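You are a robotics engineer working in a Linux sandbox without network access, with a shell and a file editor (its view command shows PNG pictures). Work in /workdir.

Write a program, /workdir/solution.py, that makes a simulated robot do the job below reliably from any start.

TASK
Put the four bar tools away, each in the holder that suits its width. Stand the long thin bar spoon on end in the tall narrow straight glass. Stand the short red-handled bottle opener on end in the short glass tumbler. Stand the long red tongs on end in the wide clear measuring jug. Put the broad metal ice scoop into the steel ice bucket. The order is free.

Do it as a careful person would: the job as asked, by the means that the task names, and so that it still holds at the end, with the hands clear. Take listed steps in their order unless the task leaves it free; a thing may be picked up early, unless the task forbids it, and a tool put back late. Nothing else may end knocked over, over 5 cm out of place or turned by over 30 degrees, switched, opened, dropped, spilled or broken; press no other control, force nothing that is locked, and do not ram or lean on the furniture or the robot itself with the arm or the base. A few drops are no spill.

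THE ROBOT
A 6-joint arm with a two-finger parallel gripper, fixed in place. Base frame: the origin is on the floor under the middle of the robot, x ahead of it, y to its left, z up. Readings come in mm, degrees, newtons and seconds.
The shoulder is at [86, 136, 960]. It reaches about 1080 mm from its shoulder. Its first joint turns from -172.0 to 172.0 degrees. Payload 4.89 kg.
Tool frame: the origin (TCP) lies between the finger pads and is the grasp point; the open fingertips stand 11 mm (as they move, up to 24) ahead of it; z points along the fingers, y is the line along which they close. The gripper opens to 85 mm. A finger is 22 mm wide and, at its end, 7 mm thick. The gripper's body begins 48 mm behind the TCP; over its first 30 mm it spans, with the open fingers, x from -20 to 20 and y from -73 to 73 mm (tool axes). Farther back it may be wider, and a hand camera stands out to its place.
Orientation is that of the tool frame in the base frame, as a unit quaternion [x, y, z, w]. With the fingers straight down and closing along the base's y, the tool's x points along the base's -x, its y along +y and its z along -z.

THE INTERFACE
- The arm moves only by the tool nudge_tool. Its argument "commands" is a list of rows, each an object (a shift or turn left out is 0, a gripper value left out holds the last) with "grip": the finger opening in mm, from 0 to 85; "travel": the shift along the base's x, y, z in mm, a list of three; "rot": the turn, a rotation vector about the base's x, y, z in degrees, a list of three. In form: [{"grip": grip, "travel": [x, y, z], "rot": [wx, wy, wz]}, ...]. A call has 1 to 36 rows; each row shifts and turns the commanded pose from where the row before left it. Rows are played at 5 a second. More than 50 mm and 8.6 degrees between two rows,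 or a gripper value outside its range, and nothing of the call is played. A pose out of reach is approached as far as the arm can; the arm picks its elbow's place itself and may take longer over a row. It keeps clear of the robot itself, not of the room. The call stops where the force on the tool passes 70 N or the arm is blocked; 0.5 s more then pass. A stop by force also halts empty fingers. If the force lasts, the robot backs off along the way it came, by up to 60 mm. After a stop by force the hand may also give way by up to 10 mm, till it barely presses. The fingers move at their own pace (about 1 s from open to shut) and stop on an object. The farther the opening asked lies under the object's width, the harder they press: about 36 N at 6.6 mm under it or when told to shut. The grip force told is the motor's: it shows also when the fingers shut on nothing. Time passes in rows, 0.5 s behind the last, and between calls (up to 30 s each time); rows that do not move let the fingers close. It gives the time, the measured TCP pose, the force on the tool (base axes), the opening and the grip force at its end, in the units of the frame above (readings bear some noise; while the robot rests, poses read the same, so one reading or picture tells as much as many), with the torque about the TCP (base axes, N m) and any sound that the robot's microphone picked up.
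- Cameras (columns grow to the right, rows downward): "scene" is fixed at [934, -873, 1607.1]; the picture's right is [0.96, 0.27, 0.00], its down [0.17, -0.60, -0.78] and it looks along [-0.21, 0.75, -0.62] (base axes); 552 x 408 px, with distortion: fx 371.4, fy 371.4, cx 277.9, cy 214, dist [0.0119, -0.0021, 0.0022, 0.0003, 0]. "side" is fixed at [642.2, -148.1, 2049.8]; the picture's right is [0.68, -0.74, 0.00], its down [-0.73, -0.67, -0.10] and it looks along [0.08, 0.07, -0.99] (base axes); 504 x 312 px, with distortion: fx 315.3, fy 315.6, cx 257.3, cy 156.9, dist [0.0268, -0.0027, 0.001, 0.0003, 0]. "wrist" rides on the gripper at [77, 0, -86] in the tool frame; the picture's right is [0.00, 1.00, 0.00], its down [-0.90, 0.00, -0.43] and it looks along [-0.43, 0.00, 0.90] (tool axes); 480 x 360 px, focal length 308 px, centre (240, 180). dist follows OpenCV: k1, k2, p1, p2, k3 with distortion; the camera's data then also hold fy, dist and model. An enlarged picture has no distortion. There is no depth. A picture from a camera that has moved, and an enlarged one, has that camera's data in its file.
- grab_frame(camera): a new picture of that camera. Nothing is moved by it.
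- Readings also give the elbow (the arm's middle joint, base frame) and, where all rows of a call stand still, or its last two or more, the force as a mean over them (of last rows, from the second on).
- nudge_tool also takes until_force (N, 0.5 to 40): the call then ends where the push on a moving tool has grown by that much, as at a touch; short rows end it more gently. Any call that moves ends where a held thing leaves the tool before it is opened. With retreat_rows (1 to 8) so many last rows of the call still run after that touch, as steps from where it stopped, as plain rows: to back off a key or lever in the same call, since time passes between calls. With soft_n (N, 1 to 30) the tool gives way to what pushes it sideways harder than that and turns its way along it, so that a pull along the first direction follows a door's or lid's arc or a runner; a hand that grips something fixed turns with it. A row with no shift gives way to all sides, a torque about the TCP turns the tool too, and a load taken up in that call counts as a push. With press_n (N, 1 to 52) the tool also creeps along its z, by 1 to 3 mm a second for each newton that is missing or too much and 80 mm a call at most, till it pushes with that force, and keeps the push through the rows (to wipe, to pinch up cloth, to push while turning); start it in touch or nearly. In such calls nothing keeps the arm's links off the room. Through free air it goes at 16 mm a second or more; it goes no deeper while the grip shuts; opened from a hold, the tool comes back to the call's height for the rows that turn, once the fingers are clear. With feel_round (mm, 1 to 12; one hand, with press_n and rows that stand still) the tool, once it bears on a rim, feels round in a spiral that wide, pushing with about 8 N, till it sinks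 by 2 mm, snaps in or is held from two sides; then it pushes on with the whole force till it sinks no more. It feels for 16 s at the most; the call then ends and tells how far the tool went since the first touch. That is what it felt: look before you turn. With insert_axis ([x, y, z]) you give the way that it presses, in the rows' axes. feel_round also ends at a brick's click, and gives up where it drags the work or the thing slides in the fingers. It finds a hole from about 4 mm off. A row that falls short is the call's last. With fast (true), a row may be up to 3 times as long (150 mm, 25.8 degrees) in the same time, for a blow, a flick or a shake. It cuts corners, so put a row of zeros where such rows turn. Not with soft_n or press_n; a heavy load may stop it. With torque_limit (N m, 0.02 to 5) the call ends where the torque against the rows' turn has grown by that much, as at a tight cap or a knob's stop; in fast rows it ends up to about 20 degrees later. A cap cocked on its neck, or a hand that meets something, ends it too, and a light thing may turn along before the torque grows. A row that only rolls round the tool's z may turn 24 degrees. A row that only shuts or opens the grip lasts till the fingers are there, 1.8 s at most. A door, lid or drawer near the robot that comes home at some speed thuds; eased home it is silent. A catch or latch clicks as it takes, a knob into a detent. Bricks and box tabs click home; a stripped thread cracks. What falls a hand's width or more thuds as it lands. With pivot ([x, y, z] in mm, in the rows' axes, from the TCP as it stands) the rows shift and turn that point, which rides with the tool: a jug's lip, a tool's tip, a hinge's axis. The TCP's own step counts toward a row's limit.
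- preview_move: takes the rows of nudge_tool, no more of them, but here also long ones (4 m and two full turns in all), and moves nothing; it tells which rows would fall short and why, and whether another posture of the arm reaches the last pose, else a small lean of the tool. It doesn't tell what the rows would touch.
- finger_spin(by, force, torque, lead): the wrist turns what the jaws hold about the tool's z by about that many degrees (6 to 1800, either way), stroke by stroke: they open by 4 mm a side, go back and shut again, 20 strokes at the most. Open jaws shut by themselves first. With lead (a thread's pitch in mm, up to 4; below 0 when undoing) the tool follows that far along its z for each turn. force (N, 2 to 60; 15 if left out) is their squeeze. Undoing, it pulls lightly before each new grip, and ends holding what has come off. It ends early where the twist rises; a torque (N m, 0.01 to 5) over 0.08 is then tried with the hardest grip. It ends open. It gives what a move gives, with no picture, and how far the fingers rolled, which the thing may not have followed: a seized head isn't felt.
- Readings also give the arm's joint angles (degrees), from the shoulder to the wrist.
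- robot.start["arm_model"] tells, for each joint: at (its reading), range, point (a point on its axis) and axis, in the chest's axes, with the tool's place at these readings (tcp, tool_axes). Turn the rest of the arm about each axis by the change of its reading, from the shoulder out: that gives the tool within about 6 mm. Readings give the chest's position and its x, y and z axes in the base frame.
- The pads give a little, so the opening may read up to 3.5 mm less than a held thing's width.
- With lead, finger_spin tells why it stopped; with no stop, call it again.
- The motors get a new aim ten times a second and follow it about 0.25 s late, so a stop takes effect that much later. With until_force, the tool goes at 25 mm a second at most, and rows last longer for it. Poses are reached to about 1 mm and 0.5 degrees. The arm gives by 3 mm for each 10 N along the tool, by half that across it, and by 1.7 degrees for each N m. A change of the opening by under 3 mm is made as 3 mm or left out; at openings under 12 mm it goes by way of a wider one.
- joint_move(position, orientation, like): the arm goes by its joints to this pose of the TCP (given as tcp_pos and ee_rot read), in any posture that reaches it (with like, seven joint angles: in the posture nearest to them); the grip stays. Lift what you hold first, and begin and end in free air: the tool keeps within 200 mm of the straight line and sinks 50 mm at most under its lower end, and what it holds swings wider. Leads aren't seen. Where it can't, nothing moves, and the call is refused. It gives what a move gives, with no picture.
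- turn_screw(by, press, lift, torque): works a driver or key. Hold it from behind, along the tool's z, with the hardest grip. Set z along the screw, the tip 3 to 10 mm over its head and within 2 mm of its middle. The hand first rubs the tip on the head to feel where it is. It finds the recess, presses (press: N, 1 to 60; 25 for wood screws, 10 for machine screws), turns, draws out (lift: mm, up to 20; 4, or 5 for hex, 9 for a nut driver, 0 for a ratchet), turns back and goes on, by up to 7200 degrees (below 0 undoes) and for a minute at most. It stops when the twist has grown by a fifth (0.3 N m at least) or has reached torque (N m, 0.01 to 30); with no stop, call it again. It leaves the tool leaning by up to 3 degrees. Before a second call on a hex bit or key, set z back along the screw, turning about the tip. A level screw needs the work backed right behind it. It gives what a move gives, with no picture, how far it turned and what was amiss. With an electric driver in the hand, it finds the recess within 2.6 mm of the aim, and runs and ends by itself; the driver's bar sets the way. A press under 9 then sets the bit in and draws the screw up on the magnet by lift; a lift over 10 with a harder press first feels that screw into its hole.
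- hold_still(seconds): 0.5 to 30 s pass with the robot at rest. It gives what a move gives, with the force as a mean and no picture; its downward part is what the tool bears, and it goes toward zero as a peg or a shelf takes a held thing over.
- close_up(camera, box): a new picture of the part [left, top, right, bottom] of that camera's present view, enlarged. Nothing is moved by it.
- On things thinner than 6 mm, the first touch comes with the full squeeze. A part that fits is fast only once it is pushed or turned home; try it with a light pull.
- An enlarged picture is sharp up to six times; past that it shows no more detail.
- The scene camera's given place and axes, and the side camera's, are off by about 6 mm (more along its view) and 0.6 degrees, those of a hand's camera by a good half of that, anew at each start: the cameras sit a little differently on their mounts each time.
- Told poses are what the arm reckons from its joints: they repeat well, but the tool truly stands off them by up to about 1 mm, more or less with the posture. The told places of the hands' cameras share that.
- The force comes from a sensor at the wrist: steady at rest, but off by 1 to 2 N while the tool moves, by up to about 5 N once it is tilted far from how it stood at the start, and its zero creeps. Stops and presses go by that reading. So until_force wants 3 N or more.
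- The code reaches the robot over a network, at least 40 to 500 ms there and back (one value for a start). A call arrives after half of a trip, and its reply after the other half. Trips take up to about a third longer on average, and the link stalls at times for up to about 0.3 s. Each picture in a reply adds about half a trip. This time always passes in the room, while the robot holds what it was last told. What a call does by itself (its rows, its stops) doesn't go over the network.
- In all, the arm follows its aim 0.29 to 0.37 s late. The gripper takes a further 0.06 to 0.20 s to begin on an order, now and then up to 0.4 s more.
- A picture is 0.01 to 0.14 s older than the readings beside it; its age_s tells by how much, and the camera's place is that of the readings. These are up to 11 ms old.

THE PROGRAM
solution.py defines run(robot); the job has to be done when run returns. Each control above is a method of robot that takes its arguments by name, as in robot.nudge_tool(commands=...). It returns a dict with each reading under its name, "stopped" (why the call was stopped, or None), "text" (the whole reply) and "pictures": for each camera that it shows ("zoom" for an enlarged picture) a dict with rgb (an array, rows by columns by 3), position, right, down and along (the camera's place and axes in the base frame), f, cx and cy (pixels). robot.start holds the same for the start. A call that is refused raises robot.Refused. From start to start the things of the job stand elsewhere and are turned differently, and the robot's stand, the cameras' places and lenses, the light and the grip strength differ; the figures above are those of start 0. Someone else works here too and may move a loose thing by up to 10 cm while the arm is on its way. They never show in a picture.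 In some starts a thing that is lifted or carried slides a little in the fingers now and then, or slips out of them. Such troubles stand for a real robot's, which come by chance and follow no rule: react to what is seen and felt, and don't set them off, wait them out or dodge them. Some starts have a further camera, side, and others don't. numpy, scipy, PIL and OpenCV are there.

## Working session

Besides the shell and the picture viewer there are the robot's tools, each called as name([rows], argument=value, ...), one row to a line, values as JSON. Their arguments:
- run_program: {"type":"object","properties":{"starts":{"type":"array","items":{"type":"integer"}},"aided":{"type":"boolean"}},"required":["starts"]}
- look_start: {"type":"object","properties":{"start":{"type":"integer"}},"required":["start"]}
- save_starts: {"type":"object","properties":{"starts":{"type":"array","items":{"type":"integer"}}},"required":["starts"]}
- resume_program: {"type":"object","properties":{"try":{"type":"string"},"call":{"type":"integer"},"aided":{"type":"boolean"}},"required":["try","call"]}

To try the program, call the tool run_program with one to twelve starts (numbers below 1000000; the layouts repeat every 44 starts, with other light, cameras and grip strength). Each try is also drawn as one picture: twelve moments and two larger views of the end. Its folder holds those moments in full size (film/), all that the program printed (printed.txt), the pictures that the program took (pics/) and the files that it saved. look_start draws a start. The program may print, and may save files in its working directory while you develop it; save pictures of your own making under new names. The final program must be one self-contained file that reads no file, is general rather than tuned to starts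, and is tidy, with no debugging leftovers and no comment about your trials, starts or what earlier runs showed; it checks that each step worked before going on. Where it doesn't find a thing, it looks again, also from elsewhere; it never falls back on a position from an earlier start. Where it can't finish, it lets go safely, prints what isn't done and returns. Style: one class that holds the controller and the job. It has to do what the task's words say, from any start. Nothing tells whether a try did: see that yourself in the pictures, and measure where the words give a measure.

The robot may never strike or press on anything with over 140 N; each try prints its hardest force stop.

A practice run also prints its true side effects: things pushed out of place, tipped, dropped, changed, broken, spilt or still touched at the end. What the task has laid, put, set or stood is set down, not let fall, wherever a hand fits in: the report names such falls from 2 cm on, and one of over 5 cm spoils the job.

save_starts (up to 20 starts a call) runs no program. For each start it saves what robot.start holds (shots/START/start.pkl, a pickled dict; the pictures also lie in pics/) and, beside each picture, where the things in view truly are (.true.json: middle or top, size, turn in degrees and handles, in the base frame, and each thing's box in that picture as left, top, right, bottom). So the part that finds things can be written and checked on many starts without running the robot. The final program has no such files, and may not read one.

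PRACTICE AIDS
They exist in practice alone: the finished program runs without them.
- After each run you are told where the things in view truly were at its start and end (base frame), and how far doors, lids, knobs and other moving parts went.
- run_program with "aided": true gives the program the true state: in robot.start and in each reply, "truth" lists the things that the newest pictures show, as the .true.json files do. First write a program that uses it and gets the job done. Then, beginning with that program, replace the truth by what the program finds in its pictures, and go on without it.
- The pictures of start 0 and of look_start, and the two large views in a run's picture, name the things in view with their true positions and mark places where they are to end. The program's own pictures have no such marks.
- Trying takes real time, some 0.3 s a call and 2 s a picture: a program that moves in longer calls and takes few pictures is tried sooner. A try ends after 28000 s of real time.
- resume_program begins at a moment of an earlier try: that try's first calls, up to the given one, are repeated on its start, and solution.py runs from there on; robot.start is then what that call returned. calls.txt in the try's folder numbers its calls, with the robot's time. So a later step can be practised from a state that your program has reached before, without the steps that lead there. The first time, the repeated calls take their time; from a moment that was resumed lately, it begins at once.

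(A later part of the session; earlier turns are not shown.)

```bash
cd /workdir; mkdir -p dev view; cat > dev/common.py <<'E'
import pickle, json, glob, numpy as np, cv2
def load(s):
    d=pickle.load(open(f'/workdir/shots/{s}/start.pkl','rb'))
    T={}
    for f in glob.glob(f'/workdir/shots/{s}/pics/*.true.json'):
        for t in json.load(open(f))['things']: T[t['name']]=t
    return d,T
E
cd dev; python3 -c "
from common import *
names=['bar spoon','bottle opener','tongs','ice scoop','tall glass','tumbler','measuring jug','ice bucket']
for n in names:
    print(n)
    for s in range(44):
        d,T=load(s)
        t=T.get(n)
        if t is None: print(s,None); continue
        if s<22: print(s,t['centre'],t['size'],t['yaw'],t['foot_top_z'],t.get('handles'))
"; python3 -c "
from common import *
for s in range(60):
    d,T=load(s)
    print(s,d['tcp_pos'],d['chest position'],np.round(d['arm_model']['point'][1]),list(d['pictures']),d['pictures']['scene']['position'],d['pictures']['scene']['rgb'].shape,d['pictures']['wrist']['f'], len(T))
"
```

```text
bar spoon
0 [718.0, -370.0, 854.0] [290.0, 24.0, 7.0] 78.0 [850.0, 857.0] [[709.0, -413.0, 853.0]]
1 [472.0, -359.0, 854.0] [290.0, 24.0, 7.0] 93.0 [850.0, 857.0] [[474.0, -403.0, 853.0]]
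2 [574.0, -350.0, 854.0] [290.0, 24.0, 7.0] -144.0 [850.0, 857.0] [[609.0, -324.0, 853.0]]
3 [543.0, -410.0, 854.0] [290.0, 24.0, 7.0] 26.0 [850.0, 857.0] [[504.0, -429.0, 853.0]]
4 [416.0, -278.0, 854.0] [290.0, 24.0, 7.0] 98.0 [850.0, 857.0] [[422.0, -321.0, 853.0]]
5 [508.0, -473.0, 854.0] [290.0, 24.0, 7.0] -143.0 [850.0, 857.0] [[542.0, -447.0, 853.0]]
6 [419.0, -795.0, 854.0] [290.0, 24.0, 7.0] 1.0 [848.0, 859.0] [[375.0, -796.0, 853.0]]
7 [532.0, -462.0, 854.0] [290.0, 24.0, 7.0] 0.0 [848.0, 860.0] [[488.0, -463.0, 853.0]]
8 [629.0, -361.0, 854.0] [290.0, 24.0, 7.0] -62.0 [850.0, 857.0] [[609.0, -323.0, 853.0]]
9 [759.0, -423.0, 854.0] [290.0, 24.0, 7.0] 142.0 [850.0, 857.0] [[793.0, -450.0, 853.0]]
10 [643.0, -214.0, 854.0] [290.0, 24.0, 7.0] -107.0 [850.0, 857.0] [[656.0, -172.0, 853.0]]
11 [560.0, -328.0, 854.0] [290.0, 24.0, 7.0] -9.0 [850.0, 857.0] [[517.0, -322.0, 853.0]]
12 [681.0, -370.0, 854.0] [290.0, 24.0, 7.0] 132.0 [850.0, 857.0] [[710.0, -402.0, 853.0]]
13 [624.0, -412.0, 854.0] [290.0, 24.0, 7.0] 89.0 [850.0, 857.0] [[623.0, -456.0, 853.0]]
14 [814.0, -437.0, 854.0] [290.0, 24.0, 7.0] 56.0 [850.0, 857.0] [[789.0, -473.0, 853.0]]
15 [490.0, -245.0, 854.0] [290.0, 24.0, 7.0] 46.0 [848.0, 860.0] [[459.0, -276.0, 853.0]]
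16 [511.0, -521.0, 854.0] [290.0, 24.0, 7.0] 124.0 [850.0, 857.0] [[535.0, -557.0, 853.0]]
17 [451.0, -349.0, 854.0] [290.0, 24.0, 7.0] 65.0 [850.0, 857.0] [[433.0, -389.0, 853.0]]
18 [564.0, -434.0, 854.0] [290.0, 24.0, 7.0] 69.0 [850.0, 857.0] [[549.0, -475.0, 853.0]]
19 [601.0, -178.0, 854.0] [290.0, 24.0, 7.0] -160.0 [850.0, 857.0] [[642.0, -163.0, 853.0]]
20 [637.0, -190.0, 854.0] [290.0, 24.0, 7.0] -173.0 [850.0, 857.0] [[680.0, -185.0, 853.0]]
21 [539.0, -358.0, 854.0] [290.0, 24.0, 7.0] 31.0 [850.0, 857.0] [[502.0, -380.0, 853.0]]
bottle opener
0 [520.0, -283.0, 862.0] [140.0, 41.0, 23.0] 47.0 [850.0, 873.0] [[498.0, -306.0, 861.0]]
1 [665.0, -249.0, 862.0] [140.0, 41.0, 23.0] -129.0 [850.0, 873.0] [[685.0, -225.0, 861.0]]
2 [551.0, -35.0, 862.0] [140.0, 41.0, 23.0] -35.0 [850.0, 873.0] [[526.0, -17.0, 861.0]]
3 [457.0, -77.0, 862.0] [140.0, 41.0, 23.0] -12.0 [850.0, 873.0] [[427.0, -70.0, 861.0]]
4 [565.0, -252.0, 862.0] [140.0, 41.0, 23.0] -155.0 [850.0, 873.0] [[593.0, -239.0, 861.0]]
5 [484.0, -252.0, 862.0] [140.0, 41.0, 23.0] 132.0 [850.0, 873.0] [[505.0, -276.0, 861.0]]
6 [601.0, -471.0, 862.0] [140.0, 41.0, 23.0] 44.0 [850.0, 873.0] [[578.0, -493.0, 861.0]]
7 [531.0, -317.0, 862.0] [140.0, 41.0, 23.0] -66.0 [850.0, 873.0] [[519.0, -288.0, 861.0]]
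8 [677.0, -63.0, 862.0] [140.0, 41.0, 23.0] -6.0 [850.0, 873.0] [[646.0, -59.0, 861.0]]
9 [580.0, -169.0, 862.0] [140.0, 41.0, 23.0] 10.0 [850.0, 873.0] [[549.0, -174.0, 861.0]]
10 [635.0, 88.0, 862.0] [140.0, 41.0, 23.0] 70.0 [850.0, 873.0] [[624.0, 59.0, 861.0]]
11 [725.0, -99.0, 862.0] [140.0, 41.0, 23.0] 131.0 [850.0, 873.0] [[745.0, -123.0, 861.0]]
12 [529.0, -187.0, 862.0] [140.0, 41.0, 23.0] 173.0 [850.0, 873.0] [[560.0, -191.0, 861.0]]
13 [488.0, -174.0, 862.0] [140.0, 41.0, 23.0] 19.0 [850.0, 873.0] [[458.0, -184.0, 861.0]]
14 [862.0, -167.0, 862.0] [140.0, 41.0, 23.0] -111.0 [850.0, 873.0] [[874.0, -138.0, 861.0]]
15 [491.0, -11.0, 862.0] [140.0, 41.0, 23.0] 104.0 [850.0, 873.0] [[498.0, -41.0, 861.0]]
16 [715.0, -435.0, 862.0] [140.0, 41.0, 23.0] 3.0 [850.0, 873.0] [[684.0, -436.0, 861.0]]
17 [458.0, 21.0, 862.0] [140.0, 41.0, 23.0] -78.0 [850.0, 873.0] [[452.0, 52.0, 861.0]]
18 [651.0, -208.0, 862.0] [140.0, 41.0, 23.0] 105.0 [850.0, 873.0] [[658.0, -239.0, 861.0]]
19 [542.0, 7.0, 862.0] [140.0, 41.0, 23.0] -84.0 [850.0, 873.0] [[539.0, 38.0, 861.0]]
20 [738.0, -95.0, 862.0] [140.0, 41.0, 23.0] -19.0 [850.0, 873.0] [[708.0, -85.0, 861.0]]
21 [685.0, -110.0, 862.0] [140.0, 41.0, 23.0] 132.0 [850.0, 873.0] [[706.0, -134.0, 861.0]]
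tongs
0 [555.0, -99.0, 865.0] [269.0, 45.0, 30.0] 149.0 [850.0, 880.0] [[589.0, -103.0, 865.0]]
1 [597.0, 40.0, 865.0] [269.0, 45.0, 30.0] 53.0 [850.0, 880.0] [[590.0, 5.0, 865.0]]
2 [429.0, 265.0, 865.0] [269.0, 45.0, 30.0] -60.0 [850.0, 880.0] [[401.0, 285.0, 865.0]]
3 [658.0, -143.0, 865.0] [269.0, 45.0, 30.0] -92.0 [850.0, 880.0] [[644.0, -110.0, 865.0]]
4 [618.0, 17.0, 865.0] [269.0, 45.0, 30.0] 44.0 [850.0, 880.0] [[606.0, -16.0, 865.0]]
5 [721.0, -252.0, 865.0] [269.0, 45.0, 30.0] -179.0 [850.0, 880.0] [[753.0, -236.0, 865.0]]
6 [529.0, -300.0, 865.0] [269.0, 45.0, 30.0] 15.0 [850.0, 880.0] [[502.0, -323.0, 865.0]]
7 [523.0, -134.0, 863.0] [269.0, 45.0, 30.0] -20.0 [843.0, 882.0] [[488.0, -136.0, 862.0]]
8 [572.0, -136.0, 865.0] [269.0, 45.0, 30.0] 179.0 [850.0, 880.0] [[604.0, -122.0, 865.0]]
9 [476.0, 26.0, 865.0] [269.0, 45.0, 30.0] 64.0 [850.0, 880.0] [[475.0, -9.0, 865.0]]
10 [788.0, 222.0, 865.0] [269.0, 45.0, 30.0] -105.0 [850.0, 880.0] [[782.0, 257.0, 865.0]]
11 [453.0, -111.0, 865.0] [269.0, 45.0, 30.0] 84.0 [850.0, 880.0] [[464.0, -144.0, 865.0]]
12 [600.0, -38.0, 865.0] [269.0, 45.0, 30.0] 141.0 [850.0, 880.0] [[634.0, -46.0, 865.0]]
13 [528.0, -16.0, 865.0] [269.0, 45.0, 30.0] -172.0 [850.0, 880.0] [[557.0, 3.0, 865.0]]
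14 [778.0, -3.0, 865.0] [269.0, 45.0, 30.0] -1.0 [850.0, 880.0] [[746.0, -18.0, 865.0]]
15 [549.0, 134.0, 865.0] [269.0, 45.0, 30.0] 8.0 [850.0, 880.0] [[520.0, 115.0, 865.0]]
16 [526.0, -229.0, 865.0] [269.0, 45.0, 30.0] -157.0 [850.0, 880.0] [[550.0, -203.0, 865.0]]
17 [570.0, 102.0, 865.0] [269.0, 45.0, 30.0] 96.0 [850.0, 880.0] [[588.0, 72.0, 865.0]]
18 [574.0, 95.0, 865.0] [269.0, 45.0, 30.0] 6.0 [850.0, 880.0] [[544.0, 77.0, 865.0]]
19 [585.0, 132.0, 865.0] [269.0, 45.0, 30.0] 0.0 [850.0, 880.0] [[553.0, 117.0, 865.0]]
20 [537.0, 111.0, 865.0] [269.0, 45.0, 30.0] -12.0 [850.0, 880.0] [[503.0, 104.0, 865.0]]
21 [635.0, 139.0, 865.0] [269.0, 45.0, 30.0] -131.0 [850.0, 880.0] [[645.0, 173.0, 865.0]]
ice scoop
0 [648.0, 184.0, 871.0] [219.0, 75.0, 41.0] 98.0 [850.0, 891.0] [[637.0, 248.0, 875.0]]
1 [578.0, 289.0, 871.0] [219.0, 75.0, 41.0] -74.0 [850.0, 891.0] [[597.0, 226.0, 875.0]]
2 [602.0, 324.0, 871.0] [219.0, 75.0, 41.0] -85.0 [850.0, 891.0] [[609.0, 259.0, 875.0]]
3 [554.0, 252.0, 871.0] [219.0, 75.0, 41.0] -80.0 [850.0, 891.0] [[567.0, 188.0, 875.0]]
4 [554.0, 265.0, 871.0] [219.0, 75.0, 41.0] -173.0 [850.0, 891.0] [[489.0, 256.0, 875.0]]
5 [527.0, 32.0, 871.0] [219.0, 75.0, 41.0] 111.0 [850.0, 891.0] [[502.0, 92.0, 875.0]]
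6 [399.0, -89.0, 871.0] [219.0, 75.0, 41.0] -139.0 [850.0, 891.0] [[350.0, -133.0, 875.0]]
7 [563.0, 230.0, 871.0] [219.0, 75.0, 41.0] -36.0 [850.0, 891.0] [[617.0, 192.0, 875.0]]
8 [526.0, 205.0, 871.0] [219.0, 75.0, 41.0] 113.0 [850.0, 891.0] [[499.0, 265.0, 875.0]]
9 [490.0, 281.0, 871.0] [219.0, 75.0, 41.0] -55.0 [850.0, 891.0] [[528.0, 228.0, 875.0]]
10 [560.0, 406.0, 871.0] [219.0, 75.0, 41.0] 16.0 [850.0, 891.0] [[623.0, 425.0, 875.0]]
11 [514.0, 170.0, 871.0] [219.0, 75.0, 41.0] -29.0 [850.0, 891.0] [[572.0, 139.0, 875.0]]
12 [572.0, 321.0, 871.0] [219.0, 75.0, 41.0] -120.0 [850.0, 891.0] [[541.0, 263.0, 875.0]]
13 [557.0, 374.0, 871.0] [219.0, 75.0, 41.0] -136.0 [850.0, 891.0] [[511.0, 327.0, 875.0]]
14 [687.0, 208.0, 871.0] [219.0, 75.0, 41.0] -121.0 [850.0, 891.0] [[655.0, 151.0, 875.0]]
15 [663.0, 287.0, 871.0] [219.0, 75.0, 41.0] -162.0 [850.0, 891.0] [[601.0, 266.0, 875.0]]
16 [658.0, -28.0, 871.0] [219.0, 75.0, 41.0] 63.0 [850.0, 891.0] [[687.0, 31.0, 875.0]]
17 [549.0, 391.0, 871.0] [219.0, 75.0, 41.0] -34.0 [850.0, 891.0] [[604.0, 356.0, 875.0]]
18 [567.0, 389.0, 871.0] [219.0, 75.0, 41.0] 179.0 [850.0, 891.0] [[502.0, 388.0, 875.0]]
19 [522.0, 296.0, 871.0] [219.0, 75.0, 41.0] 125.0 [850.0, 891.0] [[483.0, 349.0, 875.0]]
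20 [535.0, 263.0, 871.0] [219.0, 75.0, 41.0] -27.0 [850.0, 891.0] [[594.0, 234.0, 875.0]]
21 [534.0, 349.0, 871.0] [219.0, 75.0, 41.0] 26.0 [850.0, 891.0] [[592.0, 379.0, 875.0]]
tall glass
0 [980.0, -430.0, 925.0] [64.0, 62.0, 150.0] -20.0 [850.0, 1000.0] None
1 [752.0, -441.0, 925.0] [64.0, 62.0, 150.0] 127.0 [850.0, 1000.0] None
2 [823.0, -313.0, 925.0] [64.0, 62.0, 150.0] 90.0 [850.0, 1000.0] None
3 [800.0, -407.0, 925.0] [64.0, 62.0, 150.0] 148.0 [850.0, 1000.0] None
4 [916.0, -288.0, 925.0] [64.0, 62.0, 150.0] 54.0 [850.0, 1000.0] None
5 [728.0, -493.0, 925.0] [64.0, 62.0, 150.0] 59.0 [850.0, 1000.0] None
6 [592.0, -598.0, 925.0] [64.0, 62.0, 150.0] -105.0 [850.0, 1000.0] None
7 [966.0, -377.0, 925.0] [64.0, 62.0, 150.0] -114.0 [850.0, 1000.0] None
8 [899.0, -349.0, 925.0] [64.0, 62.0, 150.0] 141.0 [850.0, 1000.0] None
9 [982.0, -396.0, 925.0] [64.0, 62.0, 150.0] -107.0 [850.0, 1000.0] None
10 [766.0, -345.0, 925.0] [64.0, 62.0, 150.0] 94.0 [850.0, 1000.0] None
11 [746.0, -235.0, 925.0] [64.0, 62.0, 150.0] -140.0 [850.0, 1000.0] None
12 [1013.0, -422.0, 925.0] [64.0, 62.0, 150.0] 94.0 [850.0, 1000.0] None
13 [797.0, -350.0, 925.0] [64.0, 62.0, 150.0] 82.0 [850.0, 1000.0] None
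14 [1032.0, -393.0, 925.0] [64.0, 62.0, 150.0] 136.0 [850.0, 1000.0] None
15 [889.0, -300.0, 925.0] [64.0, 62.0, 150.0] -114.0 [850.0, 1000.0] None
16 [820.0, -604.0, 925.0] [64.0, 62.0, 150.0] -90.0 [850.0, 1000.0] None
17 [666.0, -394.0, 925.0] [64.0, 62.0, 150.0] 101.0 [850.0, 1000.0] None
18 [835.0, -444.0, 925.0] [64.0, 62.0, 150.0] 15.0 [850.0, 1000.0] None
19 [640.0, -329.0, 925.0] [64.0, 62.0, 150.0] -114.0 [850.0, 1000.0] None
20 [945.0, -70.0, 925.0] [64.0, 62.0, 150.0] -140.0 [850.0, 1000.0] None
21 [1022.0, -401.0, 925.0] [64.0, 62.0, 150.0] 100.0 [850.0, 1000.0] None
tumbler
0 [886.0, -269.0, 896.0] [80.0, 78.0, 92.0] 133.0 [850.0, 942.0] None
1 [889.0, -319.0, 896.0] [80.0, 78.0, 92.0] -29.0 [850.0, 942.0] None
2 [922.0, -319.0, 896.0] [80.0, 78.0, 92.0] -177.0 [850.0, 942.0] None
3 [972.0, -202.0, 896.0] [80.0, 78.0, 92.0] 179.0 [850.0, 942.0] None
4 [615.0, -407.0, 896.0] [80.0, 78.0, 92.0] 78.0 [850.0, 942.0] None
5 [897.0, -441.0, 896.0] [80.0, 78.0, 92.0] -19.0 [850.0, 942.0] None
6 [450.0, -685.0, 896.0] [80.0, 78.0, 92.0] 12.0 [850.0, 942.0] None
7 [716.0, -364.0, 896.0] [80.0, 78.0, 92.0] -92.0 [850.0, 942.0] None
8 [1024.0, -341.0, 896.0] [80.0, 78.0, 92.0] -124.0 [850.0, 942.0] None
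9 [859.0, -175.0, 896.0] [80.0, 78.0, 92.0] -77.0 [850.0, 942.0] None
10 [887.0, -270.0, 896.0] [80.0, 78.0, 92.0] 86.0 [850.0, 942.0] None
11 [929.0, -213.0, 896.0] [80.0, 78.0, 92.0] 133.0 [850.0, 942.0] None
12 [959.0, -293.0, 896.0] [80.0, 78.0, 92.0] -144.0 [850.0, 942.0] None
13 [903.0, -238.0, 896.0] [80.0, 78.0, 92.0] 119.0 [850.0, 942.0] None
14 [991.0, -251.0, 896.0] [80.0, 78.0, 92.0] -98.0 [850.0, 942.0] None
15 [961.0, -28.0, 896.0] [80.0, 78.0, 92.0] -2.0 [850.0, 942.0] None
16 [975.0, -460.0, 896.0] [80.0, 78.0, 92.0] -42.0 [850.0, 942.0] None
17 [876.0, -203.0, 896.0] [80.0, 78.0, 92.0] 85.0 [850.0, 942.0] None
18 [768.0, -265.0, 896.0] [80.0, 78.0, 92.0] 173.0 [850.0, 942.0] None
19 [679.0, -43.0, 896.0] [80.0, 78.0, 92.0] 89.0 [850.0, 942.0] None
20 [660.0, -320.0, 896.0] [80.0, 78.0, 92.0] 72.0 [850.0, 942.0] None
21 [866.0, -449.0, 896.0] [80.0, 78.0, 92.0] 62.0 [850.0, 942.0] None
measuring jug
0 [865.0, -110.0, 922.0] [173.0, 120.0, 145.0] 0.0 [850.0, 995.0] [[945.0, -110.0, 930.0]]
1 [957.0, -93.0, 922.0] [173.0, 120.0, 145.0] 104.0 [850.0, 995.0] [[937.0, -15.0, 930.0]]
2 [807.0, -50.0, 922.0] [173.0, 120.0, 145.0] 138.0 [850.0, 995.0] [[748.0, 4.0, 930.0]]
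3 [925.0, -43.0, 922.0] [173.0, 120.0, 145.0] -54.0 [850.0, 995.0] [[972.0, -107.0, 930.0]]
4 [934.0, -27.0, 922.0] [173.0, 120.0, 145.0] -118.0 [850.0, 995.0] [[896.0, -98.0, 930.0]]
5 [742.0, -115.0, 922.0] [173.0, 120.0, 145.0] 8.0 [850.0, 995.0] [[822.0, -104.0, 930.0]]
6 [855.0, -377.0, 922.0] [173.0, 120.0, 145.0] -18.0 [850.0, 995.0] [[931.0, -401.0, 930.0]]
7 [902.0, -181.0, 922.0] [173.0, 120.0, 145.0] -55.0 [850.0, 995.0] [[948.0, -247.0, 930.0]]
8 [1025.0, -121.0, 922.0] [173.0, 120.0, 145.0] 6.0 [850.0, 995.0] [[1104.0, -112.0, 930.0]]
9 [890.0, 32.0, 922.0] [173.0, 120.0, 145.0] -102.0 [850.0, 995.0] [[874.0, -46.0, 930.0]]
10 [1059.0, 249.0, 922.0] [173.0, 120.0, 145.0] 1.0 [850.0, 995.0] [[1139.0, 251.0, 930.0]]
11 [938.0, 38.0, 922.0] [173.0, 120.0, 145.0] -49.0 [850.0, 995.0] [[990.0, -23.0, 930.0]]
12 [846.0, -34.0, 922.0] [173.0, 120.0, 145.0] -17.0 [850.0, 995.0] [[923.0, -58.0, 930.0]]
13 [875.0, -74.0, 922.0] [173.0, 120.0, 145.0] -22.0 [850.0, 995.0] [[949.0, -103.0, 930.0]]
14 [1097.0, -37.0, 922.0] [173.0, 120.0, 145.0] -80.0 [850.0, 995.0] [[1111.0, -117.0, 930.0]]
15 [730.0, -42.0, 922.0] [173.0, 120.0, 145.0] -145.0 [850.0, 995.0] [[664.0, -88.0, 930.0]]
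16 [871.0, -265.0, 922.0] [173.0, 120.0, 145.0] 130.0 [850.0, 995.0] [[818.0, -204.0, 930.0]]
17 [830.0, 7.0, 922.0] [173.0, 120.0, 145.0] -109.0 [850.0, 995.0] [[804.0, -69.0, 930.0]]
18 [861.0, -31.0, 922.0] [173.0, 120.0, 145.0] -123.0 [850.0, 995.0] [[817.0, -99.0, 930.0]]
19 [842.0, 132.0, 922.0] [173.0, 120.0, 145.0] -10.0 [850.0, 995.0] [[921.0, 118.0, 930.0]]
20 [882.0, 88.0, 922.0] [173.0, 120.0, 145.0] 163.0 [850.0, 995.0] [[805.0, 112.0, 930.0]]
21 [937.0, 21.0, 922.0] [173.0, 120.0, 145.0] 160.0 [850.0, 995.0] [[862.0, 48.0, 930.0]]
ice bucket
0 [905.0, 80.0, 945.0] [190.0, 187.0, 190.0] -87.0 [850.0, 1040.0] None
1 [906.0, 343.0, 945.0] [190.0, 187.0, 190.0] -126.0 [850.0, 1040.0] None
2 [783.0, 393.0, 945.0] [190.0, 187.0, 190.0] -1.0 [850.0, 1040.0] None
3 [928.0, 246.0, 945.0] [190.0, 187.0, 190.0] -49.0 [850.0, 1040.0] None
4 [920.0, 396.0, 945.0] [190.0, 187.0, 190.0] 79.0 [850.0, 1040.0] None
5 [944.0, 104.0, 945.0] [190.0, 187.0, 190.0] -142.0 [850.0, 1040.0] None
6 [911.0, -21.0, 945.0] [190.0, 187.0, 190.0] -51.0 [850.0, 1040.0] None
7 [931.0, 240.0, 945.0] [190.0, 187.0, 190.0] 121.0 [850.0, 1040.0] None
8 [815.0, 374.0, 945.0] [190.0, 187.0, 190.0] -41.0 [850.0, 1040.0] None
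9 [906.0, 295.0, 945.0] [190.0, 187.0, 190.0] -148.0 [850.0, 1040.0] None
10 [857.0, 475.0, 945.0] [190.0, 187.0, 190.0] -173.0 [850.0, 1040.0] None
11 [829.0, 439.0, 945.0] [190.0, 187.0, 190.0] -7.0 [850.0, 1040.0] None
12 [968.0, 317.0, 945.0] [190.0, 187.0, 190.0] 10.0 [850.0, 1040.0] None
13 [838.0, 323.0, 945.0] [190.0, 187.0, 190.0] 141.0 [850.0, 1040.0] None
14 [995.0, 374.0, 945.0] [190.0, 187.0, 190.0] 96.0 [850.0, 1040.0] None
15 [926.0, 354.0, 945.0] [190.0, 187.0, 190.0] 135.0 [850.0, 1040.0] None
16 [892.0, 42.0, 945.0] [190.0, 187.0, 190.0] 122.0 [850.0, 1040.0] None
17 [942.0, 335.0, 945.0] [190.0, 187.0, 190.0] 178.0 [850.0, 1040.0] None
18 [963.0, 374.0, 945.0] [190.0, 187.0, 190.0] 3.0 [850.0, 1040.0] None
19 [958.0, 369.0, 945.0] [190.0, 187.0, 190.0] 15.0 [850.0, 1040.0] None
20 [881.0, 337.0, 945.0] [190.0, 187.0, 190.0] -154.0 [850.0, 1040.0] None
21 [844.0, 419.0, 945.0] [190.0, 187.0, 190.0] 99.0 [850.0, 1040.0] None
0 [380.8, 76.0, 1329.2] [-0.0, -0.1, 960.0] [ 86. 136.   0.] ['scene', 'wrist', 'side'] [ 934.  -873.  1607.1] (408, 552, 3) 307.9 8
1 [379.4, 80.5, 1347.3] [-0.2, -0.2, 959.9] [ 84. 136.   0.] ['scene', 'wrist', 'side'] [ 614.  -816.1 1731.4] (408, 552, 3) 307.9 8
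2 [369.6, 119.3, 1330.5] [-0.0, -0.1, 959.9] [ 67. 138.   0.] ['scene', 'wrist', 'side'] [ 703.   729.3 1786.2] (408, 552, 3) 307.9 8
3 [418.5, -222.4, 1270.5] [0.1, 0.1, 960.2] [166.  88.   0.] ['scene', 'wrist', 'side'] [1014.2  511.9 1822.1] (408, 552, 3) 307.9 8
4 [462.8, 106.8, 1270.6] [-0.0, -0.1, 960.1] [ 69. 138.   0.] ['scene', 'wrist', 'side'] [ 884.8 -711.6 1721.7] (408, 552, 3) 307.9 8
5 [262.6, -448.7, 1231.1] [0.0, 0.2, 959.9] [196.  20.   0.] ['scene', 'wrist', 'side'] [ 929.6 -876.1 1679.8] (408, 552, 3) 307.9 8
6 [377.0, -94.0, 1353.4] [0.0, -0.0, 959.8] [150. 105.   0.] ['scene', 'wrist', 'side'] [  497.5 -1088.2  1866.7] (408, 552, 3) 307.9 8
7 [407.8, 231.7, 1251.5] [-0.1, -0.0, 959.9] [ 24. 133.   0.] ['scene', 'wrist', 'side'] [ 515.4 -784.5 1775.9] (408, 552, 3) 307.9 8
8 [355.6, -155.3, 1353.2] [0.0, 0.1, 959.9] [168.  86.   0.] ['scene', 'wrist', 'side'] [ 498.3  676.8 1824.4] (408, 552, 3) 307.9 8
9 [397.7, 293.9, 1261.0] [-0.1, 0.0, 959.9] [  5. 126.   0.] ['scene', 'wrist', 'side'] [ 691.5 -791.6 1823.1] (408, 552, 3) 307.9 8
10 [382.5, 65.8, 1303.3] [0.1, 0.0, 960.1] [ 90. 135.   0.] ['scene', 'wrist', 'side'] [ 910.   784.5 1827.3] (408, 552, 3) 307.9 8
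11 [314.7, -227.1, 1299.1] [-0.1, -0.1, 960.1] [185.  59.   0.] ['scene', 'wrist', 'side'] [ 628.2  675.4 1919.5] (408, 552, 3) 307.9 8
12 [466.1, 86.7, 1266.0] [0.1, 0.0, 959.9] [ 76. 137.   0.] ['scene', 'wrist', 'side'] [ 895.5  821.3 1656.4] (408, 552, 3) 307.9 8
13 [327.5, 208.2, 1351.9] [-0.0, 0.2, 960.1] [ 25. 134.   0.] ['scene', 'wrist', 'side'] [ 563.8 -847.4 1763.5] (408, 552, 3) 307.9 8
14 [418.7, -222.1, 1275.0] [0.0, -0.2, 960.0] [166.  88.   0.] ['scene', 'wrist', 'side'] [ 703.8  827.7 1664.7] (408, 552, 3) 307.9 8
15 [365.9, -302.3, 1291.9] [-0.1, -0.1, 959.9] [183.  63.   0.] ['scene', 'wrist', 'side'] [ 884.8  767.4 1706.7] (408, 552, 3) 307.9 8
16 [264.6, -393.6, 1230.9] [-0.0, -0.1, 960.0] [196.  24.   0.] ['scene', 'wrist', 'side'] [ 433.   484.8 1686. ] (408, 552, 3) 307.9 8
17 [454.7, -133.4, 1269.3] [-0.1, 0.1, 959.8] [144. 110.   0.] ['scene', 'wrist', 'side'] [   7.2  753.3 2058.1] (408, 552, 3) 307.9 8
18 [345.6, 176.8, 1301.0] [-0.0, 0.0, 960.0] [ 40. 137.   0.] ['scene', 'wrist', 'side'] [1134.  -714.  1766.2] (408, 552, 3) 307.9 8
19 [355.8, -313.1, 1294.3] [0.0, 0.0, 960.1] [185.  59.   0.] ['scene', 'wrist', 'side'] [ 372.1  608.4 1854.9] (408, 552, 3) 307.9 8
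20 [470.9, -56.4, 1270.2] [-0.1, -0.1, 960.0] [122. 123.   0.] ['scene', 'wrist', 'side'] [ 813.  -664.6 1680.2] (408, 552, 3) 307.9 8
21 [480.1, -289.4, 1256.7] [-0.0, -0.0, 960.0] [165.  89.   0.] ['scene', 'wrist', 'side'] [ 471.1  815.8 1735.5] (408, 552, 3) 307.9 8
22 [327.3, 208.9, 1355.6] [-0.1, 0.0, 960.2] [ 25. 134.   0.] ['scene', 'wrist', 'side'] [ 552.9 -735.3 1825.4] (408, 552, 3) 307.9 8
23 [346.2, 174.4, 1358.2] [-0.2, 0.1, 959.9] [ 41. 137.   0.] ['scene', 'wrist', 'side'] [ 838.8  666.2 1865.7] (408, 552, 3) 307.9 8
24 [338.4, -190.9, 1336.1] [-0.0, -0.1, 959.9] [177.  74.   0.] ['scene', 'wrist', 'side'] [1004.1  607.4 1935.9] (408, 552, 3) 307.9 8
25 [451.6, -174.1, 1266.8] [0.0, 0.0, 960.0] [153. 102.   0.] ['scene', 'wrist', 'side'] [ 720.4 -683.1 1804.7] (408, 552, 3) 307.9 8
26 [455.7, 130.6, 1264.6] [0.0, -0.1, 960.0] [ 61. 138.   0.] ['scene', 'wrist', 'side'] [ 653.1 -533.8 1887.8] (408, 552, 3) 307.9 8
27 [352.1, 163.3, 1292.5] [-0.0, 0.1, 960.0] [ 46. 137.   0.] ['scene', 'wrist', 'side'] [ 838.5 -806.3 1724.6] (408, 552, 3) 307.9 8
28 [479.1, -0.4, 1253.2] [0.2, 0.2, 960.0] [104. 131.   0.] ['scene', 'wrist', 'side'] [1136.5 -882.2 1737.1] (408, 552, 3) 307.9 8
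29 [342.6, -182.5, 1308.2] [0.1, -0.1, 960.1] [175.  77.   0.] ['scene', 'wrist', 'side'] [ 345.9  769.  1626.7] (408, 552, 3) 307.9 8
30 [422.1, -215.8, 1253.4] [-0.1, -0.1, 960.0] [165.  90.   0.] ['scene', 'wrist', 'side'] [ 564.   900.7 1926.6] (408, 552, 3) 307.9 8
31 [458.2, -72.2, 1252.1] [0.0, -0.1, 959.8] [128. 120.   0.] ['scene', 'wrist', 'side'] [ 200.9  805.1 1589.3] (408, 552, 3) 307.9 8
32 [472.3, -47.8, 1251.4] [0.0, -0.1, 960.0] [119. 125.   0.] ['scene', 'wrist', 'side'] [1355.7 -137.5 1917.8] (408, 552, 3) 307.9 8
33 [352.9, -256.4, 1316.9] [0.1, 0.1, 959.9] [181.  66.   0.] ['scene', 'wrist', 'side'] [ 927.4 -799.  1637.7] (408, 552, 3) 307.9 8
34 [291.7, 255.9, 1332.9] [0.2, 0.1, 960.0] [  2. 125.   0.] ['scene', 'wrist', 'side'] [ 952.4 -733.8 1717.3] (408, 552, 3) 307.9 8
35 [402.8, -303.2, 1258.4] [0.1, -0.2, 959.9] [178.  72.   0.] ['scene', 'wrist', 'side'] [ 860.9 -547.3 1941.8] (408, 552, 3) 307.9 8
36 [305.0, -362.9, 1312.7] [0.0, -0.3, 959.9] [192.  39.   0.] ['scene', 'wrist', 'side'] [ 600.5  751.5 1727.3] (408, 552, 3) 307.9 8
37 [423.8, 81.2, 1258.1] [-0.1, 0.0, 960.0] [ 80. 136.   0.] ['scene', 'wrist', 'side'] [ 782.9  773.7 1786.6] (408, 552, 3) 307.9 8
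38 [436.1, -186.1, 1265.3] [-0.0, -0.0, 960.0] [158.  98.   0.] ['scene', 'wrist', 'side'] [ 818.7 -680.7 1879.1] (408, 552, 3) 307.9 8
39 [469.5, -65.4, 1278.2] [-0.0, -0.0, 960.1] [125. 122.   0.] ['scene', 'wrist', 'side'] [ 890.5 -846.1 1673.5] (408, 552, 3) 307.9 8
40 [292.1, 254.3, 1347.1] [0.1, -0.2, 960.0] [  2. 125.   0.] ['scene', 'wrist', 'side'] [ 948.9  640.5 1888.5] (408, 552, 3) 307.9 8
41 [391.5, -267.5, 1269.6] [-0.2, -0.1, 959.9] [176.  75.   0.] ['scene', 'wrist', 'side'] [ 605.1 -857.9 1624.5] (408, 552, 3) 307.9 8
42 [314.3, 227.4, 1360.2] [-0.0, 0.1, 960.1] [ 16. 131.   0.] ['scene', 'wrist', 'side'] [1069.8  675.8 1710.9] (408, 552, 3) 307.9 8
43 [388.0, -11.8, 1327.9] [0.0, 0.1, 960.0] [121. 124.   0.] ['scene', 'wrist', 'side'] [ 836.2  526.7 1869.9] (408, 552, 3) 307.9 8
44 [387.5, -23.8, 1303.6] [0.1, 0.1, 959.9] [125. 122.   0.] ['scene', 'wrist', 'side'] [1049.4  347.8 1855.7] (408, 552, 3) 307.9 8
45 [432.0, -195.5, 1257.0] [0.2, -0.1, 960.1] [160.  95.   0.] ['scene', 'wrist', 'side'] [ 734.8 -650.3 1894.8] (408, 552, 3) 307.9 8
46 [276.9, -271.7, 1331.3] [0.0, 0.1, 960.0] [193.  38.   0.] ['scene', 'wrist', 'side'] [1076.5  710.2 2161.2] (408, 552, 3) 307.9 8
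47 [373.0, -104.8, 1338.2] [-0.0, 0.2, 960.0] [153. 102.   0.] ['scene', 'wrist', 'side'] [ 784.9 -706.7 1811.7] (408, 552, 3) 307.9 8
48 [325.0, -212.6, 1317.7] [-0.0, -0.0, 960.1] [182.  65.   0.] ['scene', 'wrist', 'side'] [ 443.5  756.4 1777.1] (408, 552, 3) 307.9 8
49 [443.1, 219.1, 1272.8] [-0.3, -0.1, 960.2] [ 31. 135.   0.] ['scene', 'wrist', 'side'] [ 709.  -713.2 1854.9] (408, 552, 3) 307.9 8
50 [388.4, 10.2, 1335.1] [-0.0, -0.2, 960.0] [112. 128.   0.] ['scene', 'wrist', 'side'] [-188.1 -763.5 1640.2] (408, 552, 3) 307.9 8
51 [334.8, -196.1, 1307.8] [0.0, -0.2, 960.0] [178.  71.   0.] ['scene', 'wrist', 'side'] [ 834.2 -707.4 1857.8] (408, 552, 3) 307.9 8
52 [384.1, -57.3, 1333.5] [0.1, -0.0, 960.0] [137. 114.   0.] ['scene', 'wrist', 'side'] [ 680.2 -709.4 1818.4] (408, 552, 3) 307.9 8
53 [419.1, 204.0, 1266.1] [-0.0, 0.0, 960.0] [ 34. 136.   0.] ['scene', 'wrist', 'side'] [ 770.5  646.5 1866.8] (408, 552, 3) 307.9 8
54 [321.5, 217.1, 1337.0] [0.2, -0.1, 960.1] [ 21. 132.   0.] ['scene', 'wrist', 'side'] [ 606.6 -536.9 1856.5] (408, 552, 3) 307.9 8
55 [346.5, -174.7, 1328.5] [0.1, -0.1, 960.0] [173.  79.   0.] ['scene', 'wrist', 'side'] [ 571.2  946.7 1622.3] (408, 552, 3) 307.9 8
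56 [381.8, -280.3, 1288.7] [-0.0, 0.1, 959.8] [179.  70.   0.] ['scene', 'wrist', 'side'] [ 798.6  835.2 1637.4] (408, 552, 3) 307.9 8
57 [359.5, -146.8, 1351.1] [-0.0, -0.0, 960.0] [166.  89.   0.] ['scene', 'wrist', 'side'] [ 697.2 -713.5 1912.8] (408, 552, 3) 307.9 8
58 [377.8, -89.6, 1312.8] [0.1, -0.0, 960.0] [148. 106.   0.] ['scene', 'wrist', 'side'] [ 400.   428.4 1959.4] (408, 552, 3) 307.9 8
59 [386.5, 36.5, 1322.9] [0.0, 0.1, 960.2] [102. 132.   0.] ['scene', 'wrist', 'side'] [ 967.1 -470.6 1828.7] (408, 552, 3) 307.9 8
```

```bash
cd /workdir/dev; python3 -c "
from common import *
for k in range(4):
    ims=[]
    for s in range(k*12,k*12+12):
        d,T=load(s)
        im=d['pictures']['scene']['rgb'][...,::-1].copy()
        cv2.putText(im,str(s),(5,25),0,0.8,(0,255,255),2)
        ims.append(im)
    cv2.imwrite(f'../view/scenes{k}.png',np.vstack([np.hstack(ims[i*3:i*3+3]) for i in range(4)]))
for s in range(16):
    a=load(s)[1];b=load(s+44)[1]
    print(s,[(a[n]['centre'][:2],b[n]['centre'][:2]) for n in ['tongs','tumbler']])
"
```

```text
0 [([555.0, -99.0], [555.0, -99.0]), ([886.0, -269.0], [886.0, -269.0])]
1 [([597.0, 40.0], [597.0, 40.0]), ([889.0, -319.0], [889.0, -319.0])]
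2 [([429.0, 265.0], [429.0, 265.0]), ([922.0, -319.0], [922.0, -319.0])]
3 [([658.0, -143.0], [658.0, -143.0]), ([972.0, -202.0], [972.0, -202.0])]
4 [([618.0, 17.0], [618.0, 17.0]), ([615.0, -407.0], [615.0, -407.0])]
5 [([721.0, -252.0], [721.0, -252.0]), ([897.0, -441.0], [897.0, -441.0])]
6 [([529.0, -300.0], [529.0, -300.0]), ([450.0, -685.0], [450.0, -685.0])]
7 [([523.0, -134.0], [523.0, -134.0]), ([716.0, -364.0], [716.0, -364.0])]
8 [([572.0, -136.0], [572.0, -136.0]), ([1024.0, -341.0], [1024.0, -341.0])]
9 [([476.0, 26.0], [476.0, 26.0]), ([859.0, -175.0], [859.0, -175.0])]
10 [([788.0, 222.0], [788.0, 222.0]), ([887.0, -270.0], [887.0, -270.0])]
11 [([453.0, -111.0], [453.0, -111.0]), ([929.0, -213.0], [929.0, -213.0])]
12 [([600.0, -38.0], [600.0, -38.0]), ([959.0, -293.0], [959.0, -293.0])]
13 [([528.0, -16.0], [528.0, -16.0]), ([903.0, -238.0], [903.0, -238.0])]
14 [([778.0, -3.0], [778.0, -3.0]), ([991.0, -251.0], [991.0, -251.0])]
15 [([549.0, 134.0], [549.0, 134.0]), ([961.0, -28.0], [961.0, -28.0])]
```

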